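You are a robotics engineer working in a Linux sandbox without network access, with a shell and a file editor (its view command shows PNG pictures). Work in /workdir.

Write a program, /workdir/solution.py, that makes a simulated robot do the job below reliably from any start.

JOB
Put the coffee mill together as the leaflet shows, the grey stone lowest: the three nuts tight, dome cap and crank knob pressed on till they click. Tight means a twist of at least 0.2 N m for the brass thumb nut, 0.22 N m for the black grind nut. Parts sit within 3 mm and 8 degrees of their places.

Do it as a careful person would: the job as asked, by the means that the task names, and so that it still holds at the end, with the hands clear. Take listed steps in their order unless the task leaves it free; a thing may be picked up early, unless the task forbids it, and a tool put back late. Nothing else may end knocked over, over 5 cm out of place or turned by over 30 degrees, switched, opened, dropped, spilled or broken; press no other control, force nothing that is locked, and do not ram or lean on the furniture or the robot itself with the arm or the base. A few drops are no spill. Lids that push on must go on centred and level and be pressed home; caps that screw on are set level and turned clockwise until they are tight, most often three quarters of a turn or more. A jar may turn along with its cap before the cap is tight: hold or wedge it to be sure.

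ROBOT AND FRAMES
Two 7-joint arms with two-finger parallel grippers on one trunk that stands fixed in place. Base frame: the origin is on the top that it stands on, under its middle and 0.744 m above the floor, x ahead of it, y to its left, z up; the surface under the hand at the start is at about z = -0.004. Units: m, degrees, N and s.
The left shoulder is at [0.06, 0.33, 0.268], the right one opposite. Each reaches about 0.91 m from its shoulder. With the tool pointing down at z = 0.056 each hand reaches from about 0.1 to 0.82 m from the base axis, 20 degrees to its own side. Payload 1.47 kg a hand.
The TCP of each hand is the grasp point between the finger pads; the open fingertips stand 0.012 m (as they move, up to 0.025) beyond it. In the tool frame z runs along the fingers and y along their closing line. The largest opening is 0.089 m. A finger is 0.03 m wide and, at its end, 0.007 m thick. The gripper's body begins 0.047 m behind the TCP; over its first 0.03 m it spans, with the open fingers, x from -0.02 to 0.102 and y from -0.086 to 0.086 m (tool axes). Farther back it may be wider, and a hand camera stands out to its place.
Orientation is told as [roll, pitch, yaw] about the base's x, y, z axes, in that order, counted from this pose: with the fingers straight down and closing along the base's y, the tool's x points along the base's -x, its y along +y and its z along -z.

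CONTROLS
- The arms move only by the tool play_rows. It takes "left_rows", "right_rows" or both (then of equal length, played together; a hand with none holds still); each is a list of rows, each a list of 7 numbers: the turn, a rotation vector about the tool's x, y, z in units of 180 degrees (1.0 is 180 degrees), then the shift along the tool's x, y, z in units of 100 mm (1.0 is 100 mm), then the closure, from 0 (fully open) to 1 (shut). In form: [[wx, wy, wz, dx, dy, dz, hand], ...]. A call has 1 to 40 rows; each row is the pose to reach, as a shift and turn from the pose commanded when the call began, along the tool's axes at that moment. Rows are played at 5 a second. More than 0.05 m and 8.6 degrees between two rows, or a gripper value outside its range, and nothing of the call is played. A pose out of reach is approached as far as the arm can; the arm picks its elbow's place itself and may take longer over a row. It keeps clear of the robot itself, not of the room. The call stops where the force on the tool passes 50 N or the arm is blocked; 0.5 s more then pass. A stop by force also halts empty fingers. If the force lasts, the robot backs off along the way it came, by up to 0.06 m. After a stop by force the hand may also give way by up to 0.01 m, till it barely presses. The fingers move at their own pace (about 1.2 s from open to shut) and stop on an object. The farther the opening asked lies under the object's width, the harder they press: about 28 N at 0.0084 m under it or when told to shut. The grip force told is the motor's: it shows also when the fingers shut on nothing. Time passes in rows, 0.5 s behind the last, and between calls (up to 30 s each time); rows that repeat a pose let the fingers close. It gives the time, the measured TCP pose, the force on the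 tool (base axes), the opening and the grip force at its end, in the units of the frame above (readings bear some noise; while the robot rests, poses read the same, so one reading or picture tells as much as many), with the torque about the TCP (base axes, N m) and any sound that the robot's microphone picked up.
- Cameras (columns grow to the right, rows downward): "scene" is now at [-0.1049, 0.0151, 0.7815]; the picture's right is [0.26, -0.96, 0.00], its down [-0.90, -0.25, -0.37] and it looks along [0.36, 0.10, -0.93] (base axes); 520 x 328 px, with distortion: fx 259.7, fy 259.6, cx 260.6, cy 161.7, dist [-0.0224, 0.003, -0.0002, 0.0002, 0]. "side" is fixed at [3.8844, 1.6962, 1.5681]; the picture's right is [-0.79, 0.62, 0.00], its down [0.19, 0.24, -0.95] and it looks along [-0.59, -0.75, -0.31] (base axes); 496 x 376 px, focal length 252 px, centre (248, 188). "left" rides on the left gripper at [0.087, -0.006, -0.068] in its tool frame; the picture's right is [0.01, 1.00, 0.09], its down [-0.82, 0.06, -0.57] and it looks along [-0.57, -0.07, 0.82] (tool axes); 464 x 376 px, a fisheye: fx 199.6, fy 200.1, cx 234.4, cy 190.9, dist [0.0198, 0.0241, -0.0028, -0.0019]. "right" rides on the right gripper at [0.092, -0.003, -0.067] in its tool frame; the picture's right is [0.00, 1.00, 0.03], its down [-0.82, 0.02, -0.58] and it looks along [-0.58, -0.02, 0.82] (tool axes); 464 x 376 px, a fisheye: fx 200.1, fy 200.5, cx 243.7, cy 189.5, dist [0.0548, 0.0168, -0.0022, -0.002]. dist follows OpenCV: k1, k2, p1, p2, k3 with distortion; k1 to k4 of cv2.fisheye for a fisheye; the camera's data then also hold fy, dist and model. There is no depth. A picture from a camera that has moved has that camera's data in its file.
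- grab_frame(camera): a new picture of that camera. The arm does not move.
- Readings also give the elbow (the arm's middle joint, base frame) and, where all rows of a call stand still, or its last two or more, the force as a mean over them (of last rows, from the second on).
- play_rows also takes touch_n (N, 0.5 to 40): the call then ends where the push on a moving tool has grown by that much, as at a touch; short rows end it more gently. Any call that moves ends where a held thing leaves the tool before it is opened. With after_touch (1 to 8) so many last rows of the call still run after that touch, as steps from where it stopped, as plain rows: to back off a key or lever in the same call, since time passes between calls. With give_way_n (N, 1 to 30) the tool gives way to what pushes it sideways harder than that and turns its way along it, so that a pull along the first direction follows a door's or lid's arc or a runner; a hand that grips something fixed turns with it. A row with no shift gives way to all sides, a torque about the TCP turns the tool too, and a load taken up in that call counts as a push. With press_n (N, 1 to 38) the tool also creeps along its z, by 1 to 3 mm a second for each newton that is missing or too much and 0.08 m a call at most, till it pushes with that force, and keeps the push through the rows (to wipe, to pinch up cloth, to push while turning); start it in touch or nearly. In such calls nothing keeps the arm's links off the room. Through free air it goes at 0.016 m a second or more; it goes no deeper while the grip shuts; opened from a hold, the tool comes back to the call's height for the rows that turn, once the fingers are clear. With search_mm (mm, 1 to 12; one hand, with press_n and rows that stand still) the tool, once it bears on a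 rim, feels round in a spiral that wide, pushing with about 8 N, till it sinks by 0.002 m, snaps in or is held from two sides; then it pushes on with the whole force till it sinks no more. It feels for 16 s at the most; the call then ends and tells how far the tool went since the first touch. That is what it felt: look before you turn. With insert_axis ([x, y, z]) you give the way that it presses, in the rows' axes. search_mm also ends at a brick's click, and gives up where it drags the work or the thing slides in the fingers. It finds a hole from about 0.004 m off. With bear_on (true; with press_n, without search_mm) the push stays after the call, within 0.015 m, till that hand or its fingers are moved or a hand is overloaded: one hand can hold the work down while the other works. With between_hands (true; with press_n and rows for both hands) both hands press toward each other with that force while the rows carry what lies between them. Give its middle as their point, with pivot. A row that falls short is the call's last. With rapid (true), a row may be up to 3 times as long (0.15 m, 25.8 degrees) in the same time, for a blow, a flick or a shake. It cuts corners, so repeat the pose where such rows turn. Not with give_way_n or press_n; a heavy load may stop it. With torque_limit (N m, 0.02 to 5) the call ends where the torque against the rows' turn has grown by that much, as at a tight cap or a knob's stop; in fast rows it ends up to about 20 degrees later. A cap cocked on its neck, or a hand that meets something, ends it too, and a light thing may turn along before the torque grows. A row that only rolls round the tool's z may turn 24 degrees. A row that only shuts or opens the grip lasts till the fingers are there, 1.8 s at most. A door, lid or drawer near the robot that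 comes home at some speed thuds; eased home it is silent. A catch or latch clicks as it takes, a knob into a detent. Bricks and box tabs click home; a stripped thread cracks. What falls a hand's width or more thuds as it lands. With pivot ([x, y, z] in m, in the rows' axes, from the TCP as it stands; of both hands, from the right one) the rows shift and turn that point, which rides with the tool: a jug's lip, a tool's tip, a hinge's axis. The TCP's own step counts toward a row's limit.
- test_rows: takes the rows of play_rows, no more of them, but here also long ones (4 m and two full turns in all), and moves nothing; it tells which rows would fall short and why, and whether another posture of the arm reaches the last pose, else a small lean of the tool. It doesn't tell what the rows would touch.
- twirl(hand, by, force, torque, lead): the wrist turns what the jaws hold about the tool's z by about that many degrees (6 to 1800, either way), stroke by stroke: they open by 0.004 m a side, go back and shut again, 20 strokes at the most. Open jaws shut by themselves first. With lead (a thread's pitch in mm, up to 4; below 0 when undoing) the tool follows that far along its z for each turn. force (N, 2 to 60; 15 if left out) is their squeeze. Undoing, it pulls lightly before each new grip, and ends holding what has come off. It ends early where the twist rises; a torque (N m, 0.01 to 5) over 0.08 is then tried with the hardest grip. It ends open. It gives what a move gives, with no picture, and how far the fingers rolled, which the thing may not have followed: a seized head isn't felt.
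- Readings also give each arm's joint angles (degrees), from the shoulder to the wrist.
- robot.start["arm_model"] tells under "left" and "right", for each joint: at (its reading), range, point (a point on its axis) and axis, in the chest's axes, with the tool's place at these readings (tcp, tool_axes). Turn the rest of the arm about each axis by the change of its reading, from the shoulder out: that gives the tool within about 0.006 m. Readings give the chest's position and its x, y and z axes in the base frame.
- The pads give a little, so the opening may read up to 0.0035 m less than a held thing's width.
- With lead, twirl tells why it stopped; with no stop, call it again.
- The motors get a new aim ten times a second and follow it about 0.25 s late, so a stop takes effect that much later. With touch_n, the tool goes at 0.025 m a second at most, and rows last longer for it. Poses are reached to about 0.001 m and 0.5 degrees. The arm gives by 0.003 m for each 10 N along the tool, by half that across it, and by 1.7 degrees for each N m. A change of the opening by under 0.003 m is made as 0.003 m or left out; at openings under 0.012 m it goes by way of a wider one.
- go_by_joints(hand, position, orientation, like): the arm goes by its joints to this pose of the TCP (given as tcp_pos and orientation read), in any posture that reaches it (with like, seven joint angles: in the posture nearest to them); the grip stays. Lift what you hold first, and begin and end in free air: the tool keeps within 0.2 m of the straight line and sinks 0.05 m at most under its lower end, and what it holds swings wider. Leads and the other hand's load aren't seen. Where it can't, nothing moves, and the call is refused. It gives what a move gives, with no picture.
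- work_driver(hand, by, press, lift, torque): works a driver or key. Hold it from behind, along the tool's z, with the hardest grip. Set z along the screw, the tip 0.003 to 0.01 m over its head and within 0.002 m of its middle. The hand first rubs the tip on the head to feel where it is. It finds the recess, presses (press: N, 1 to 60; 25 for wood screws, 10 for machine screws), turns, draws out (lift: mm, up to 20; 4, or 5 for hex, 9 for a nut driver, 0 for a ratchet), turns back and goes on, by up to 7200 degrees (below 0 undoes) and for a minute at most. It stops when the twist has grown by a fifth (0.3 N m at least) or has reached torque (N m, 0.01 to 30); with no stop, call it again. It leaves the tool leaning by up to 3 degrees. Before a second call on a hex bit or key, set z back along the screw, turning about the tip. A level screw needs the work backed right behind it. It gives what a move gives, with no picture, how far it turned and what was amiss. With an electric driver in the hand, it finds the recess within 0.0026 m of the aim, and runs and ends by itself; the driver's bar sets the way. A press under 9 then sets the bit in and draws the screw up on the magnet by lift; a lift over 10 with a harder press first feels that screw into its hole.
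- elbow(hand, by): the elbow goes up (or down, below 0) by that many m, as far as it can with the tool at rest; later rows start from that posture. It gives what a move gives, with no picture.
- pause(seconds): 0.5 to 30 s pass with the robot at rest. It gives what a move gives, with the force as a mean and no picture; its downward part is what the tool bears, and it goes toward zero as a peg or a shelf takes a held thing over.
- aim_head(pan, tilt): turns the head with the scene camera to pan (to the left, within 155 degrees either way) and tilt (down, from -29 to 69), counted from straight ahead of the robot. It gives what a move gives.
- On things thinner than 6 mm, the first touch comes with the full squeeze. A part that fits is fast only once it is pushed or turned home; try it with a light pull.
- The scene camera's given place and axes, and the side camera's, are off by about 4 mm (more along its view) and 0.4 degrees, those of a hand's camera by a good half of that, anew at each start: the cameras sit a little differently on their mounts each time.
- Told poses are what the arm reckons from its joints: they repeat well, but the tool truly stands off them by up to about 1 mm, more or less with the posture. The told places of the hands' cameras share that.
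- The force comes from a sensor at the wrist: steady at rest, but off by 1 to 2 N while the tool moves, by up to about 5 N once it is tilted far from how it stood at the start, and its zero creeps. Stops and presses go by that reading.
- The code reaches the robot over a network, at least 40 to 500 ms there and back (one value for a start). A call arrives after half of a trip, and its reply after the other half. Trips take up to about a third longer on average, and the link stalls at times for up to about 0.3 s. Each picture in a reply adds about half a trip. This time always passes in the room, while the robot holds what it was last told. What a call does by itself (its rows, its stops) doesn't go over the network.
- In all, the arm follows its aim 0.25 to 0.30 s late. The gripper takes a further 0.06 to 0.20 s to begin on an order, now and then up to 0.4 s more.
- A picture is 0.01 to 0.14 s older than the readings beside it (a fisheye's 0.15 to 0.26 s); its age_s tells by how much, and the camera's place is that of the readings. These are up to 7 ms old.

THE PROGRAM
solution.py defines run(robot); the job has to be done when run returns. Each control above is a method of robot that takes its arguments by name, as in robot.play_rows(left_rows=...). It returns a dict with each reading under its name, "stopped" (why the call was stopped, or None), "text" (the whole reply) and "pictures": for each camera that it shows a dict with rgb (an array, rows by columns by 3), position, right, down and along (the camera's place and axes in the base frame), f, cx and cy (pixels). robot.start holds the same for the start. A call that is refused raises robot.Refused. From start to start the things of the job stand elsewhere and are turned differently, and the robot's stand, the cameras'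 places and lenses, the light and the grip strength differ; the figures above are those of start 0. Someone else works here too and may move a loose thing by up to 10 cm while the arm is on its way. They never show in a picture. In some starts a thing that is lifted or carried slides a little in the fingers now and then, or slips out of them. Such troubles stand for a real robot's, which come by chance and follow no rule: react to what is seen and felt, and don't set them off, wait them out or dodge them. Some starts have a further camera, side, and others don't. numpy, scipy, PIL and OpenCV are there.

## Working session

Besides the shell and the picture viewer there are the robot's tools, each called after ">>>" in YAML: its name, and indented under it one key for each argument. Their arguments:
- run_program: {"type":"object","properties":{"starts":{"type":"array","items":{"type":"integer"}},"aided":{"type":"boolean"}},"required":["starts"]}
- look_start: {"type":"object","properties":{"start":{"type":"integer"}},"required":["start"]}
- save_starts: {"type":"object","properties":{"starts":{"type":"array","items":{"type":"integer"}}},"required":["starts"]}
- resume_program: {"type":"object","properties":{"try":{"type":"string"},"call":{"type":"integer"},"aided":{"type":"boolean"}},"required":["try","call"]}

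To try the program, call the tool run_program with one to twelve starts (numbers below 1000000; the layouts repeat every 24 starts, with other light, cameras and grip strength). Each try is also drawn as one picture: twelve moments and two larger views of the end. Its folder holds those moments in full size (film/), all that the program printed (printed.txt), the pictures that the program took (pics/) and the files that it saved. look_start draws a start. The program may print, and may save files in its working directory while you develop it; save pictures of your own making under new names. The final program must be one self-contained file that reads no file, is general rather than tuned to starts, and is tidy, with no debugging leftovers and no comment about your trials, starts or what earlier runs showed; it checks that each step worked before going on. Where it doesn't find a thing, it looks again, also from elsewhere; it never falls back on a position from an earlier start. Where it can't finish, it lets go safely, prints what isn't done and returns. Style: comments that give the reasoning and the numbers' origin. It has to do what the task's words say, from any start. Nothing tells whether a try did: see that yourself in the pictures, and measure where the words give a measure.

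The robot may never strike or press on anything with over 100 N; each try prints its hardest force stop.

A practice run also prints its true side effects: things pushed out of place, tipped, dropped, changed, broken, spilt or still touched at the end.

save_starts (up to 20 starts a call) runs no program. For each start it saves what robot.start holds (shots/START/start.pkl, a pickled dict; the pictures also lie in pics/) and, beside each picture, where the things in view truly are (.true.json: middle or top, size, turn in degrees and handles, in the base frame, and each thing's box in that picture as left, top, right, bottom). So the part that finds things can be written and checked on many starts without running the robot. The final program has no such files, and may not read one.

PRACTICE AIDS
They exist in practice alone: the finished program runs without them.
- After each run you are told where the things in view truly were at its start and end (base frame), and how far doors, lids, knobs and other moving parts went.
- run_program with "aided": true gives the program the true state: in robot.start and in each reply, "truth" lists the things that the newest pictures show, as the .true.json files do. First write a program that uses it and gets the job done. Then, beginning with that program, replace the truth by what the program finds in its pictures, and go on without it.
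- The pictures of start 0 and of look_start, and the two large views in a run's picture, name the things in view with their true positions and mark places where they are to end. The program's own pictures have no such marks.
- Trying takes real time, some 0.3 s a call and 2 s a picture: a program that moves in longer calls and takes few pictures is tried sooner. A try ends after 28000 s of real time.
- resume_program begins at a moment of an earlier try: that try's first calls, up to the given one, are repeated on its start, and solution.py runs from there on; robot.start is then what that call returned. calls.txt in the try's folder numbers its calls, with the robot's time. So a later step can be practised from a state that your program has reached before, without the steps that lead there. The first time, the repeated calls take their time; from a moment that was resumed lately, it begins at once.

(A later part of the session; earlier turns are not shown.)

View /workdir/v/a.png

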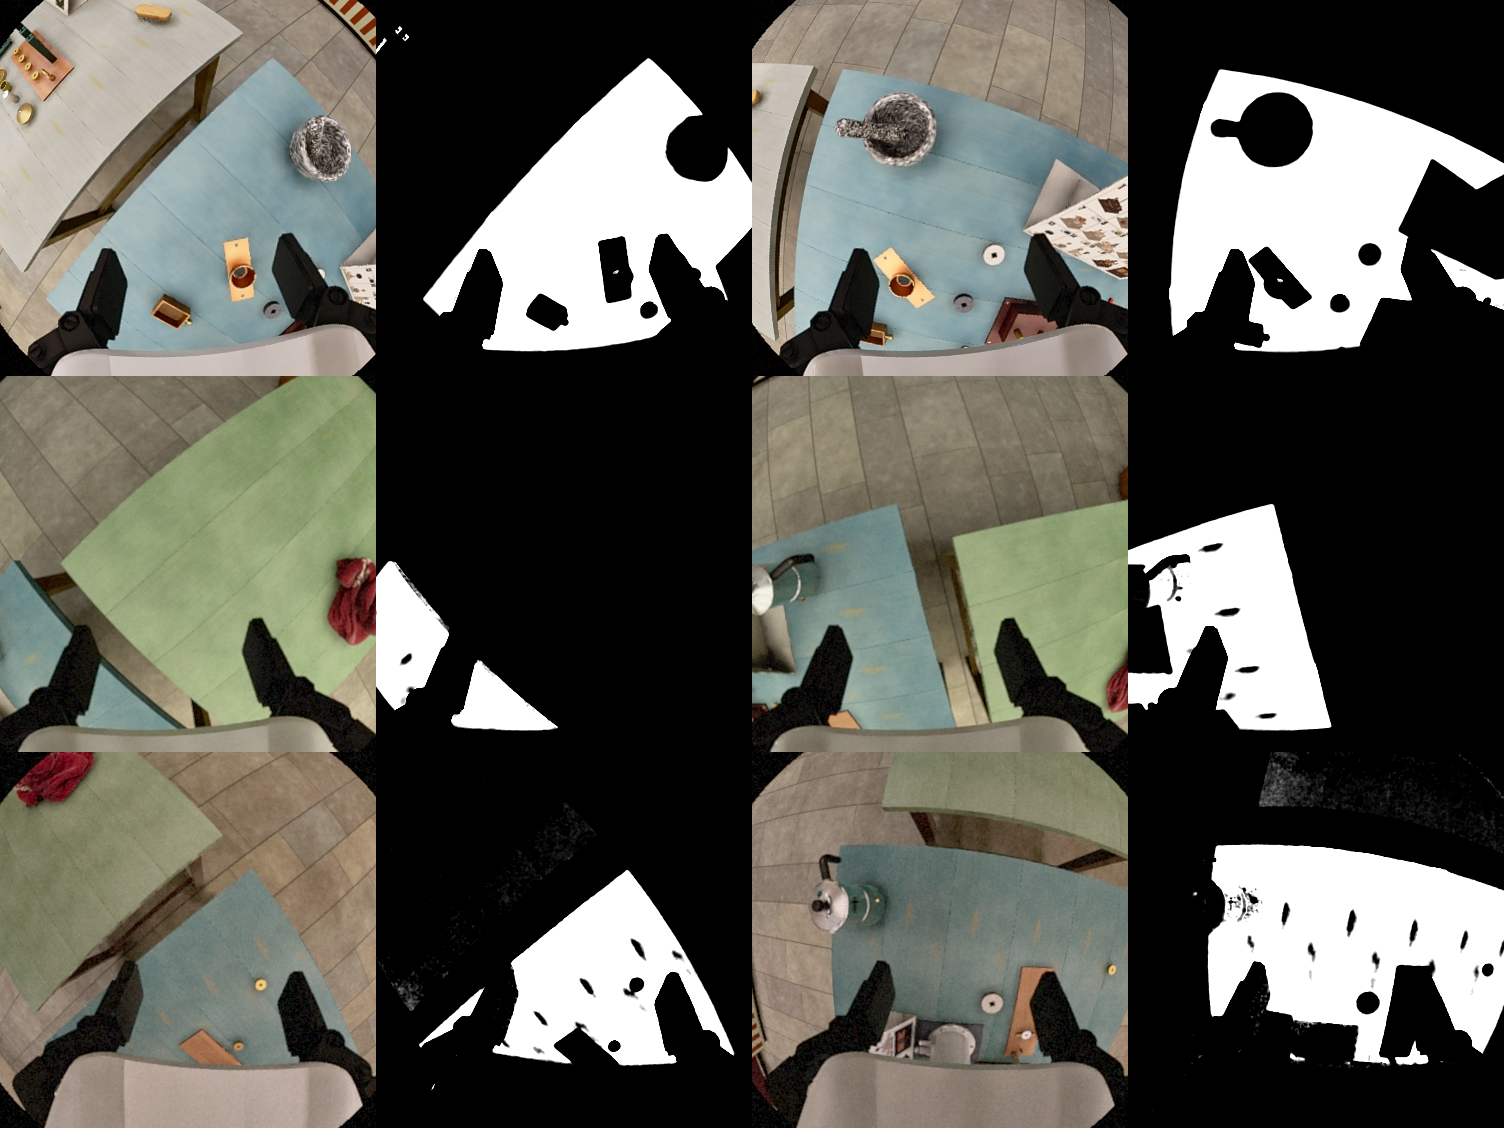

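```bash
cd /workdir && ls && wc -l src/*.py *.py
```

```text
__pycache__
dev.py
ex.py
ex_full13.py
ex_top13.py
keep.pkl
lg.sh
lib0.py
mount13.pkl
pics
runs
sh.py
shots
solution.py
src
start0
state13.pkl
t1.py
t10.py
t2.py
t3.py
t4.py
t5.py
t6.py
t7.py
t8.py
t9.py
tab.py
v
   83 src/a_geom.py
  130 src/b_shape.py
  215 src/c_view.py
  133 src/d_arm.py
   27 src/devlog.py
   92 src/e_parts.py
   96 src/f_scene.py
   76 dev.py
   84 ex.py
   61 ex_full13.py
   33 ex_top13.py
  112 lib0.py
    6 sh.py
   33 solution.py
   26 t1.py
    6 t10.py
   10 t2.py
   19 t3.py
   32 t4.py
   21 t5.py
   16 t6.py
   26 t7.py
   10 t8.py
   12 t9.py
   12 tab.py
 1371 total
```

```bash
cd /workdir && cat src/a_geom.py src/b_shape.py src/c_view.py
```

```text
import copy
import itertools
from dataclasses import dataclass, field

import cv2
import numpy as np
from scipy import ndimage
from scipy.spatial import ConvexHull
from scipy.spatial.transform import Rotation

# ----------------------------------------------------------------------------
# Poses: 4 x 4 matrices. Lengths are mm and angles degrees throughout; only the
# class Arm and the class View convert from and to the robot's metres.
# ----------------------------------------------------------------------------

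UP = np.array([0.0, 0.0, 1.0])


def shift(x=0.0, y=0.0, z=0.0):
    pose = np.eye(4)
    pose[:3, 3] = x, y, z
    return pose


def turn(x=0.0, y=0.0, z=0.0):
    """The turn by a rotation vector."""
    pose = np.eye(4)
    pose[:3, :3] = cv2.Rodrigues(np.radians([float(x), float(y), float(z)]))[0]
    return pose


def inverse(pose):
    return np.linalg.inv(pose)


def apply(pose, points):
    return np.asarray(points, float) @ pose[:3, :3].T + pose[:3, 3]


def rotation_vector(pose):
    return Rotation.from_matrix(pose[:3, :3]).as_rotvec(degrees=True)


def norm(vectors):
    return np.linalg.norm(vectors, axis=-1)


def unit(vectors):
    return vectors / (norm(vectors)[..., None] + 1e-12)


def wrap(angle, period=360.0):
    return (angle + period / 2) % period - period / 2


def azimuth(vector):
    return float(np.degrees(np.arctan2(vector[1], vector[0])))


def heading(angle):
    return np.array([np.cos(np.radians(angle)), np.sin(np.radians(angle)), 0.0])


def lean_of(pose):
    """The angle between a pose's z and the vertical."""
    return float(np.degrees(np.arccos(np.clip(pose[2, 2], -1, 1))))


def between(first, last, share):
    step = inverse(first) @ last
    return first @ shift(*step[:3, 3] * share) @ turn(*rotation_vector(step) * share)


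def tool_pose(point, side, tilt=0.0):
    """The tool at a point, its camera toward the azimuth `side`. With tilt 0
    the fingers point down; above 0 the hand leans toward its camera."""
    return shift(*point) @ turn(z=side) @ turn(y=tilt) @ turn(x=180)


def side_and_tilt(tool):
    side = azimuth(tool[:3, 1]) + 90
    return side, float(np.degrees(np.arctan2(-tool[:3, 2] @ heading(side), -tool[2, 2])))
from devlog import *  # DEV
from a_geom import *  # DEV

# ----------------------------------------------------------------------------
# Shapes: unions of convex solids with flat marks (holes, labels) on their faces
# ----------------------------------------------------------------------------


def ring(radius, z, x=0.0, y=0.0):
    """A polygon whose sides' middles lie on the circle."""
    count = int(np.clip(4 * round(radius / 2), 16, 48))
    angles = (np.arange(count) + 0.5) * 2 * np.pi / count
    reach = radius / np.cos(np.pi / count)
    return np.c_[x + reach * np.cos(angles), y + reach * np.sin(angles), np.full(count, z)]


def rectangle(x0, x1, y0, y1, z):
    return np.array([[x0, y0, z], [x1, y0, z], [x1, y1, z], [x0, y1, z]], float)


def square(side, z):
    return rectangle(-side / 2, side / 2, -side / 2, side / 2, z)


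def box(x0, x1, y0, y1, z0, z1):
    return np.r_[rectangle(x0, x1, y0, y1, z0), rectangle(x0, x1, y0, y1, z1)]


def lathe(*profile, x=0.0, y=0.0):
    """A convex round solid from (radius, z) pairs."""
    widest = max(radius for radius, _ in profile)
    return np.vstack([ring(widest, 0) * radius / widest + [x, y, z] for radius, z in profile])


def rod(radius, z0, z1, x=0.0, y=0.0):
    return lathe((radius, z0), (radius, z1), x=x, y=y)


class Shape:
    """What a camera can see of a thing: its edges and its coloured surfaces.

    solids: (corner points, material); marks: (outline, material), the outline
    running anticlockwise seen from outside."""

    CREASE = np.cos(np.radians(35))  # faces that meet more flatly count as one round surface

    def __init__(self, solids, marks=(), spacing=3.0):
        self.spacing = spacing
        self.corners = [np.asarray(points, float) for points, _ in solids]
        self.planes, edges, skin = [], [], []
        for points, (_, material) in zip(self.corners, solids):
            hull = ConvexHull(points)
            self.planes.append(np.unique(hull.equations.round(5), axis=0))
            edges += self._hull_edges(hull)
            skin += self._hull_skin(hull, material)
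        for outline, material in marks:
            normal = unit(np.cross(outline[1] - outline[0], outline[2] - outline[1]))
            sides = np.roll(outline, -1, axis=0) - outline
            for start, side in zip(outline, sides):
                edges += self._edge(start, start + side, normal, normal, True)
            inward = unit(np.cross(normal, sides))
            skin = [entry for entry in skin if abs((entry[0] - outline[0]) @ normal) > 0.5
                    or ((entry[0] - outline) * inward).sum(1).min() < -1]
            if material:
                middle = outline.mean(0)
                skin += [((middle * 2 + corner) / 3, normal, material)
                         for corner in outline[::len(outline) // 4]]
        (self.edge, self.tangent, self.face_a, self.face_b, self.sharp,
         self.length) = map(np.array, zip(*edges))
        self.skin, self.skin_normal, self.material = map(np.array, zip(*skin))
        self.points = np.vstack(self.corners)

    def _edge(self, start, end, face_a, face_b, sharp):
        length = norm(end - start)
        count = max(1, int(round(length / self.spacing)))
        return [(start + (end - start) * (k + 0.5) / count, (end - start) / length,
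                 face_a, face_b, sharp, length / count) for k in range(count)]

    def _hull_edges(self, hull):
        edges, normals = [], hull.equations[:, :3]
        for a, corner in itertools.product(range(len(normals)), range(3)):
            b = hull.neighbors[a, corner]
            bend = normals[a] @ normals[b]
            if a < b and bend < 0.9999:
                start, end = hull.points[np.delete(hull.simplices[a], corner)]
                edges += self._edge(start, end, normals[a], normals[b], bend < self.CREASE)
        return edges

    def _hull_skin(self, hull, material):
        """Points spread evenly over the faces, by a low-discrepancy sequence."""
        a, b, c = hull.points[hull.simplices].transpose(1, 0, 2)
        area = np.cumsum(norm(np.cross(b - a, c - a)) / 2)
        k = np.arange(int(np.clip(area[-1] / self.spacing ** 2, 20, 300))) + 0.5
        face = np.searchsorted(area, k / len(k) * area[-1])
        u, v = np.sqrt(k * 0.7548777 % 1)[:, None], (k * 0.5698403 % 1)[:, None]
        points = a[face] * (1 - u) + u * (b[face] * (1 - v) + c[face] * v)
        return [(point, normal, material) for point, normal in zip(points, hull.equations[face, :3])]

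    def scaled(self, factor):
        other = copy.copy(self)
        other.corners = [points * factor for points in self.corners]
        other.planes = [planes * [1, 1, 1, factor] for planes in self.planes]
        for name in ('edge', 'length', 'skin', 'points'):
            setattr(other, name, getattr(self, name) * factor)
        return other

    def hides(self, points, eye, inset=0.2):
        """Which points the shape hides from the eye (all in the shape's frame)."""
        hidden = np.zeros(len(points), bool)
        for planes in self.planes:
            at_point = points @ planes[:, :3].T + planes[:, 3] + inset
            change = planes[:, :3] @ eye + planes[:, 3] + inset - at_point
            crossing = -at_point / np.where(np.abs(change) < 1e-9, 1e-9, change)
            enter = np.where(change <= -1e-9, crossing, 0).max(1, initial=0)
            hidden |= enter < np.where(change > -1e-9, crossing, 1).min(1, initial=1)
        return hidden

    def edges_seen(self, eye):
        """The indices of the creases and silhouettes that show from the eye."""
        sight = unit(eye - self.edge)
        a, b = (sight * self.face_a).sum(1) > 0, (sight * self.face_b).sum(1) > 0
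        index = np.flatnonzero(np.where(self.sharp, a | b, a != b))
        return index[~self.hides(self.edge[index], eye)]

    def skin_seen(self, eye):
        index = np.flatnonzero((unit(eye - self.skin) * self.skin_normal).sum(1) > 0.35)
        return index[~self.hides(self.skin[index], eye)]

    def distance(self, points):
        """A lower bound of the points' distance from the shape; below 0 inside it."""
        return np.min([(points @ p[:, :3].T + p[:, 3]).max(1) for p in self.planes], axis=0)
from b_shape import *  # DEV

# ----------------------------------------------------------------------------
# Pictures, and fitting shapes to their edges
# ----------------------------------------------------------------------------

FULL_OPENING = 88.8


def fingertip(opening):
    """How far the fingertips stand beyond the TCP. The fingers swing on 55 mm
    links, which gives the stated 12 mm when open and 25 mm at the most."""
    return np.sqrt(55 ** 2 - (opening / 2 - 9) ** 2) - 29.9


def gripper_solids(opening):
    """The palm and the fingers in the tool frame, measured with the other hand's camera."""
    finger = (np.r_[rectangle(-10, 10, 0, 6, 0), rectangle(-16, 16, 0, 13, -12),
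                    rectangle(-16, 16, 0, 15, -42)],
              np.r_[rectangle(-15, 15, 4, 15, -35), box(-15, 15, 4, 42, -75, -58)])
    palm = np.r_[rectangle(-20, 20, -48, 48, -46), rectangle(-27, 27, -55, 55, -52),
                 rectangle(-35, 35, -55, 55, -110)]
    return [palm] + [(solid + [0, opening / 2, fingertip(opening)]) * [1, sign, 1]
                     for solid in finger for sign in (1, -1)]


def sample(image, pixels, how=cv2.INTER_LINEAR):
    """The image's values at pixel places of any array shape."""
    flat = np.clip(pixels.reshape(-1, 2), -9, 9999).astype(np.float32)
    padded = np.zeros((len(flat) // 256 + 1, 256, 2), np.float32)
    padded.reshape(-1, 2)[:len(flat)] = flat
    values = cv2.remap(image, padded, None, how).reshape((-1,) + image.shape[2:])
    return values[:len(flat)].reshape(pixels.shape[:-1] + image.shape[2:])


class View:
    """One picture. That of a hand's camera follows the arm's `mount`, so a later
    calibration of the mount corrects earlier pictures too."""

    def __init__(self, picture, arm=None):
        self.arm = arm
        self.told = np.eye(4)
        axes = np.array([picture['right'], picture['down'], picture['along']], float).T
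        self.told[:3, :3] = Rotation.from_matrix(axes).as_matrix()
        self.told[:3, 3] = np.array(picture['position']) * 1000
        self.focal = np.array([picture['f'], picture.get('fy', picture['f'])])
        self.centre = np.array([picture['cx'], picture['cy']])
        self.distortion = np.r_[picture.get('dist', []), np.zeros(5)]
        self.fisheye = picture.get('model') == 'fisheye'
        self.rgb = np.asarray(picture['rgb'], np.uint8)
        self.opening = arm.opening if arm else None
        self._slopes = None
        self.valid = self._free_pixels()
        if arm:
            self.colour, self.table = self._colours()

    @property
    def tool(self):
        return self.told @ inverse(self.arm.told_mount)

    @property
    def camera(self):
        return self.tool @ self.arm.mount if self.arm else self.told

    def project(self, points):
        """Pixels of points that are given in the camera's frame."""
        across = np.hypot(points[..., 0], points[..., 1]) + 1e-9
        angle = np.arctan2(across, points[..., 2])
        k = self.distortion
        if self.fisheye:
            radius = angle * np.polyval([k[3], k[2], k[1], k[0], 1], angle ** 2)
        else:
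            slope = np.tan(np.minimum(angle, 1.1))
            radius = slope * np.polyval([k[4], k[1], k[0], 1], slope ** 2)
        radius = np.where(angle < 1.4, radius, 9.0)
        return points[..., :2] * (radius / across)[..., None] * self.focal + self.centre

    def pixels(self, points):
        """Pixels of points that are given in the base frame."""
        return self.project(apply(inverse(self.camera), points))

    def outline(self, points):
        """The outline in the picture of a convex solid (camera frame)."""
        share = np.linspace(0, 1, 5)[:, None, None, None]
        dense = (points[:, None] * share + points[None] * (1 - share)).reshape(-1, 3)
        dense = dense[dense[:, 2] > 0.18 * norm(dense)]
        return cv2.convexHull(self.project(dense).round().astype(np.int32)) if len(dense) else None

    def blank(self, mask, points):
        outline = self.outline(points)
        if outline is not None:
            cv2.fillConvexPoly(mask, outline, 0)

    def _free_pixels(self):
        """1 where the picture shows neither the lens's black rim nor the own gripper."""
        valid = np.ones(self.rgb.shape[:2], np.uint8)
        if self.arm:
            rows, columns = np.indices(valid.shape)
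            radius = np.hypot(columns - self.centre[0], rows - self.centre[1]).astype(int)
            lit = ndimage.mean(self.rgb.max(2) > 30, radius, np.arange(radius.max()))
            valid[radius > np.flatnonzero(lit > 0.2).max(initial=0) - 3] = 0
            for solid in gripper_solids(self.opening):
                self.blank(valid, apply(inverse(self.arm.mount), solid))
        return cv2.erode(valid, np.ones((5, 5), np.uint8), borderValue=0)

    def _colours(self):
        """Per pixel (ln red/green, ln blue/green, ln brightness), and how much it looks
        like the blue-green table top. Each picture has its own cast and exposure: the
        gripper's white palm gives the one and the table the other."""
        logs = np.log(cv2.GaussianBlur(self.rgb.astype(np.float32), (0, 0), 0.7) + 10)
        colour = logs @ np.array([[1, -1, 0], [0, -1, 1], [0.4, 0.5, 0.1]], np.float32).T
        palm = np.array([(26, y, z) for y in range(-18, 19, 2) for z in (-56, -58, -60)])
        pixels = self.project(apply(inverse(self.arm.mount), palm))
        pixels[:, 1] = np.minimum(pixels[:, 1], len(colour) - 3)
        colour[..., :2] -= np.median(sample(colour, pixels), axis=0)[:2]
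        bluish = (self.valid > 0) & (colour[..., 0] < -0.12) & (colour[..., 1] > colour[..., 0] + 0.04)
        table = np.median(colour[bluish], axis=0) if bluish.sum() > 500 else np.array([-0.4, 0, 4.6])
        colour[..., 2] -= table[2]
        # 1 at the table's own tint and beyond, 0 at grey; other hues and deep shade count less.
        tint = table[:2] / (table[:2] @ table[:2])
        along, aside = colour[..., :2] @ tint, np.abs(colour[..., :2] @ [tint[1], -tint[0]])
        likeness = np.clip((along - 0.3) / 0.35, 0, 1) * np.clip((0.75 - aside) / 0.3, 0, 1)
        return colour, (likeness * np.clip((colour[..., 2] + 1.5) / 0.4, 0, 1)).astype(np.float32)

    def free(self, pixels):
        return sample(self.valid, pixels, cv2.INTER_NEAREST) > 0

    @property
    def slopes(self):
        """Gradients of brightness and two colour differences, relative to the local
        brightness, so that edges count alike in light and shade."""
        if self._slopes is None:
            mix = np.array([[0.3, 0.55, 0.15], [0.7, -0.7, 0], [0.25, 0.25, -0.5]], np.float32)
            image = cv2.GaussianBlur(self.rgb.astype(np.float32) @ mix.T, (0, 0), 0.6)
            level = (cv2.GaussianBlur(image[..., 0], (0, 0), 6) + 40)[..., None]
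            self._slopes = [cv2.Scharr(image, -1, *d) / 32 / level for d in ((1, 0), (0, 1))]
        return self._slopes

    def slope_along(self, pixels, directions, how=cv2.INTER_LINEAR):
        across, down = (sample(slope, pixels, how) for slope in self.slopes)
        return norm(across * directions[..., :1] + down * directions[..., 1:])


@dataclass
class Trace:
    """The edges of a shape that show in one picture."""
    index: np.ndarray
    pixels: np.ndarray
    normals: np.ndarray
    weights: np.ndarray


def trace(view, shape, to_camera, blockers=()):
    """blockers: (shape, its pose in the camera's frame) of what may stand in front."""
    index = shape.edges_seen(inverse(to_camera)[:3, 3])
    points = apply(to_camera, shape.edge[index])
    pixels = view.project(points)
    keep = view.free(pixels)
    for other, pose in blockers:
        back = inverse(pose)
        keep &= ~other.hides(apply(back, points), back[:3, 3])
    index, points, pixels = index[keep], points[keep], pixels[keep]
    along = view.project(points + shape.tangent[index] @ to_camera[:3, :3].T) - pixels
    # A sample speaks for the pixels along its piece of edge, three at the most.
    weights = np.minimum(norm(along) * shape.length[index], 3) / 3
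    return Trace(index, pixels, unit(along)[:, ::-1] * [1, -1], weights)


EDGE_SLOPE = 0.035  # relative slope of an edge that counts half; grain gives about a third of it


def nearest_edges(view, found, reach):
    """For each traced point the offset (pixels) to the best edge within reach, and its strength."""
    steps = np.arange(-reach - 0.5, reach + 0.51, 0.5)
    normals = found.normals[:, None]
    slope = view.slope_along(found.pixels[:, None] + steps[:, None] * normals, normals, cv2.INTER_CUBIC)
    inner = slope[:, 1:-1]
    peaks = (inner >= slope[:, :-2]) & (inner > slope[:, 2:])
    best = (inner * peaks * np.exp(-(steps[1:-1] / reach) ** 2)).argmax(1)
    rows = np.arange(len(best))
    before, peak, after = (slope[rows, best + k] for k in range(3))
    offset = steps[best + 1] + 0.25 * np.clip((after - before) / (2 * peak - before - after + 1e-9), -1, 1)
    return offset, peaks[rows, best] * peak ** 2 / (peak ** 2 + EDGE_SLOPE ** 2)


def fit(sights, spread, reaches=(4, 3, 2, 1.5, 1.5)):
    """Robust Gauss-Newton fit of parameters that start at 0 with the given prior spread.

    sights(parameters) lists (view, shape, pose in the camera's frame, blockers).
    Returns the parameters and their standard errors."""
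    spread = np.asarray(spread, float)
    values = np.zeros(len(spread))
    for reach in reaches:
        normal, gradient = np.diag(spread ** -2), -values / spread ** 2
        nudged = [sights(values + step) for step in np.diag(spread * 0.01)]
        for k, (view, shape, to_camera, blockers) in enumerate(sights(values)):
            found = trace(view, shape, to_camera, blockers)
            if len(found.index) < 4:
                continue
            offset, strength = nearest_edges(view, found, reach)
            moved = np.array([apply(other[k][2], shape.edge[found.index]) for other in nudged])
            rates = ((view.project(moved) - found.pixels) * found.normals).sum(2).T / (spread * 0.01)
            # Cauchy weights; one edge point is good to about 0.4 pixels.
            weights = found.weights * strength / (1 + (offset / (0.35 * reach)) ** 2) / 0.4 ** 2
            normal = normal + rates.T @ (rates * weights[:, None])
            gradient = gradient + rates.T @ (weights * offset)
        values = values + np.linalg.solve(normal, gradient)
    return values, np.sqrt(np.diag(np.linalg.inv(normal)))


def edge_support(view, found):
    """How well the picture's edges run along the traced ones (-1 to 1), for each of them."""
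    across = view.slope_along(found.pixels, found.normals) ** 2
    along = view.slope_along(found.pixels, found.normals[:, ::-1] * [1, -1]) ** 2
    return (across - along) / (across + along + EDGE_SLOPE ** 2)
```

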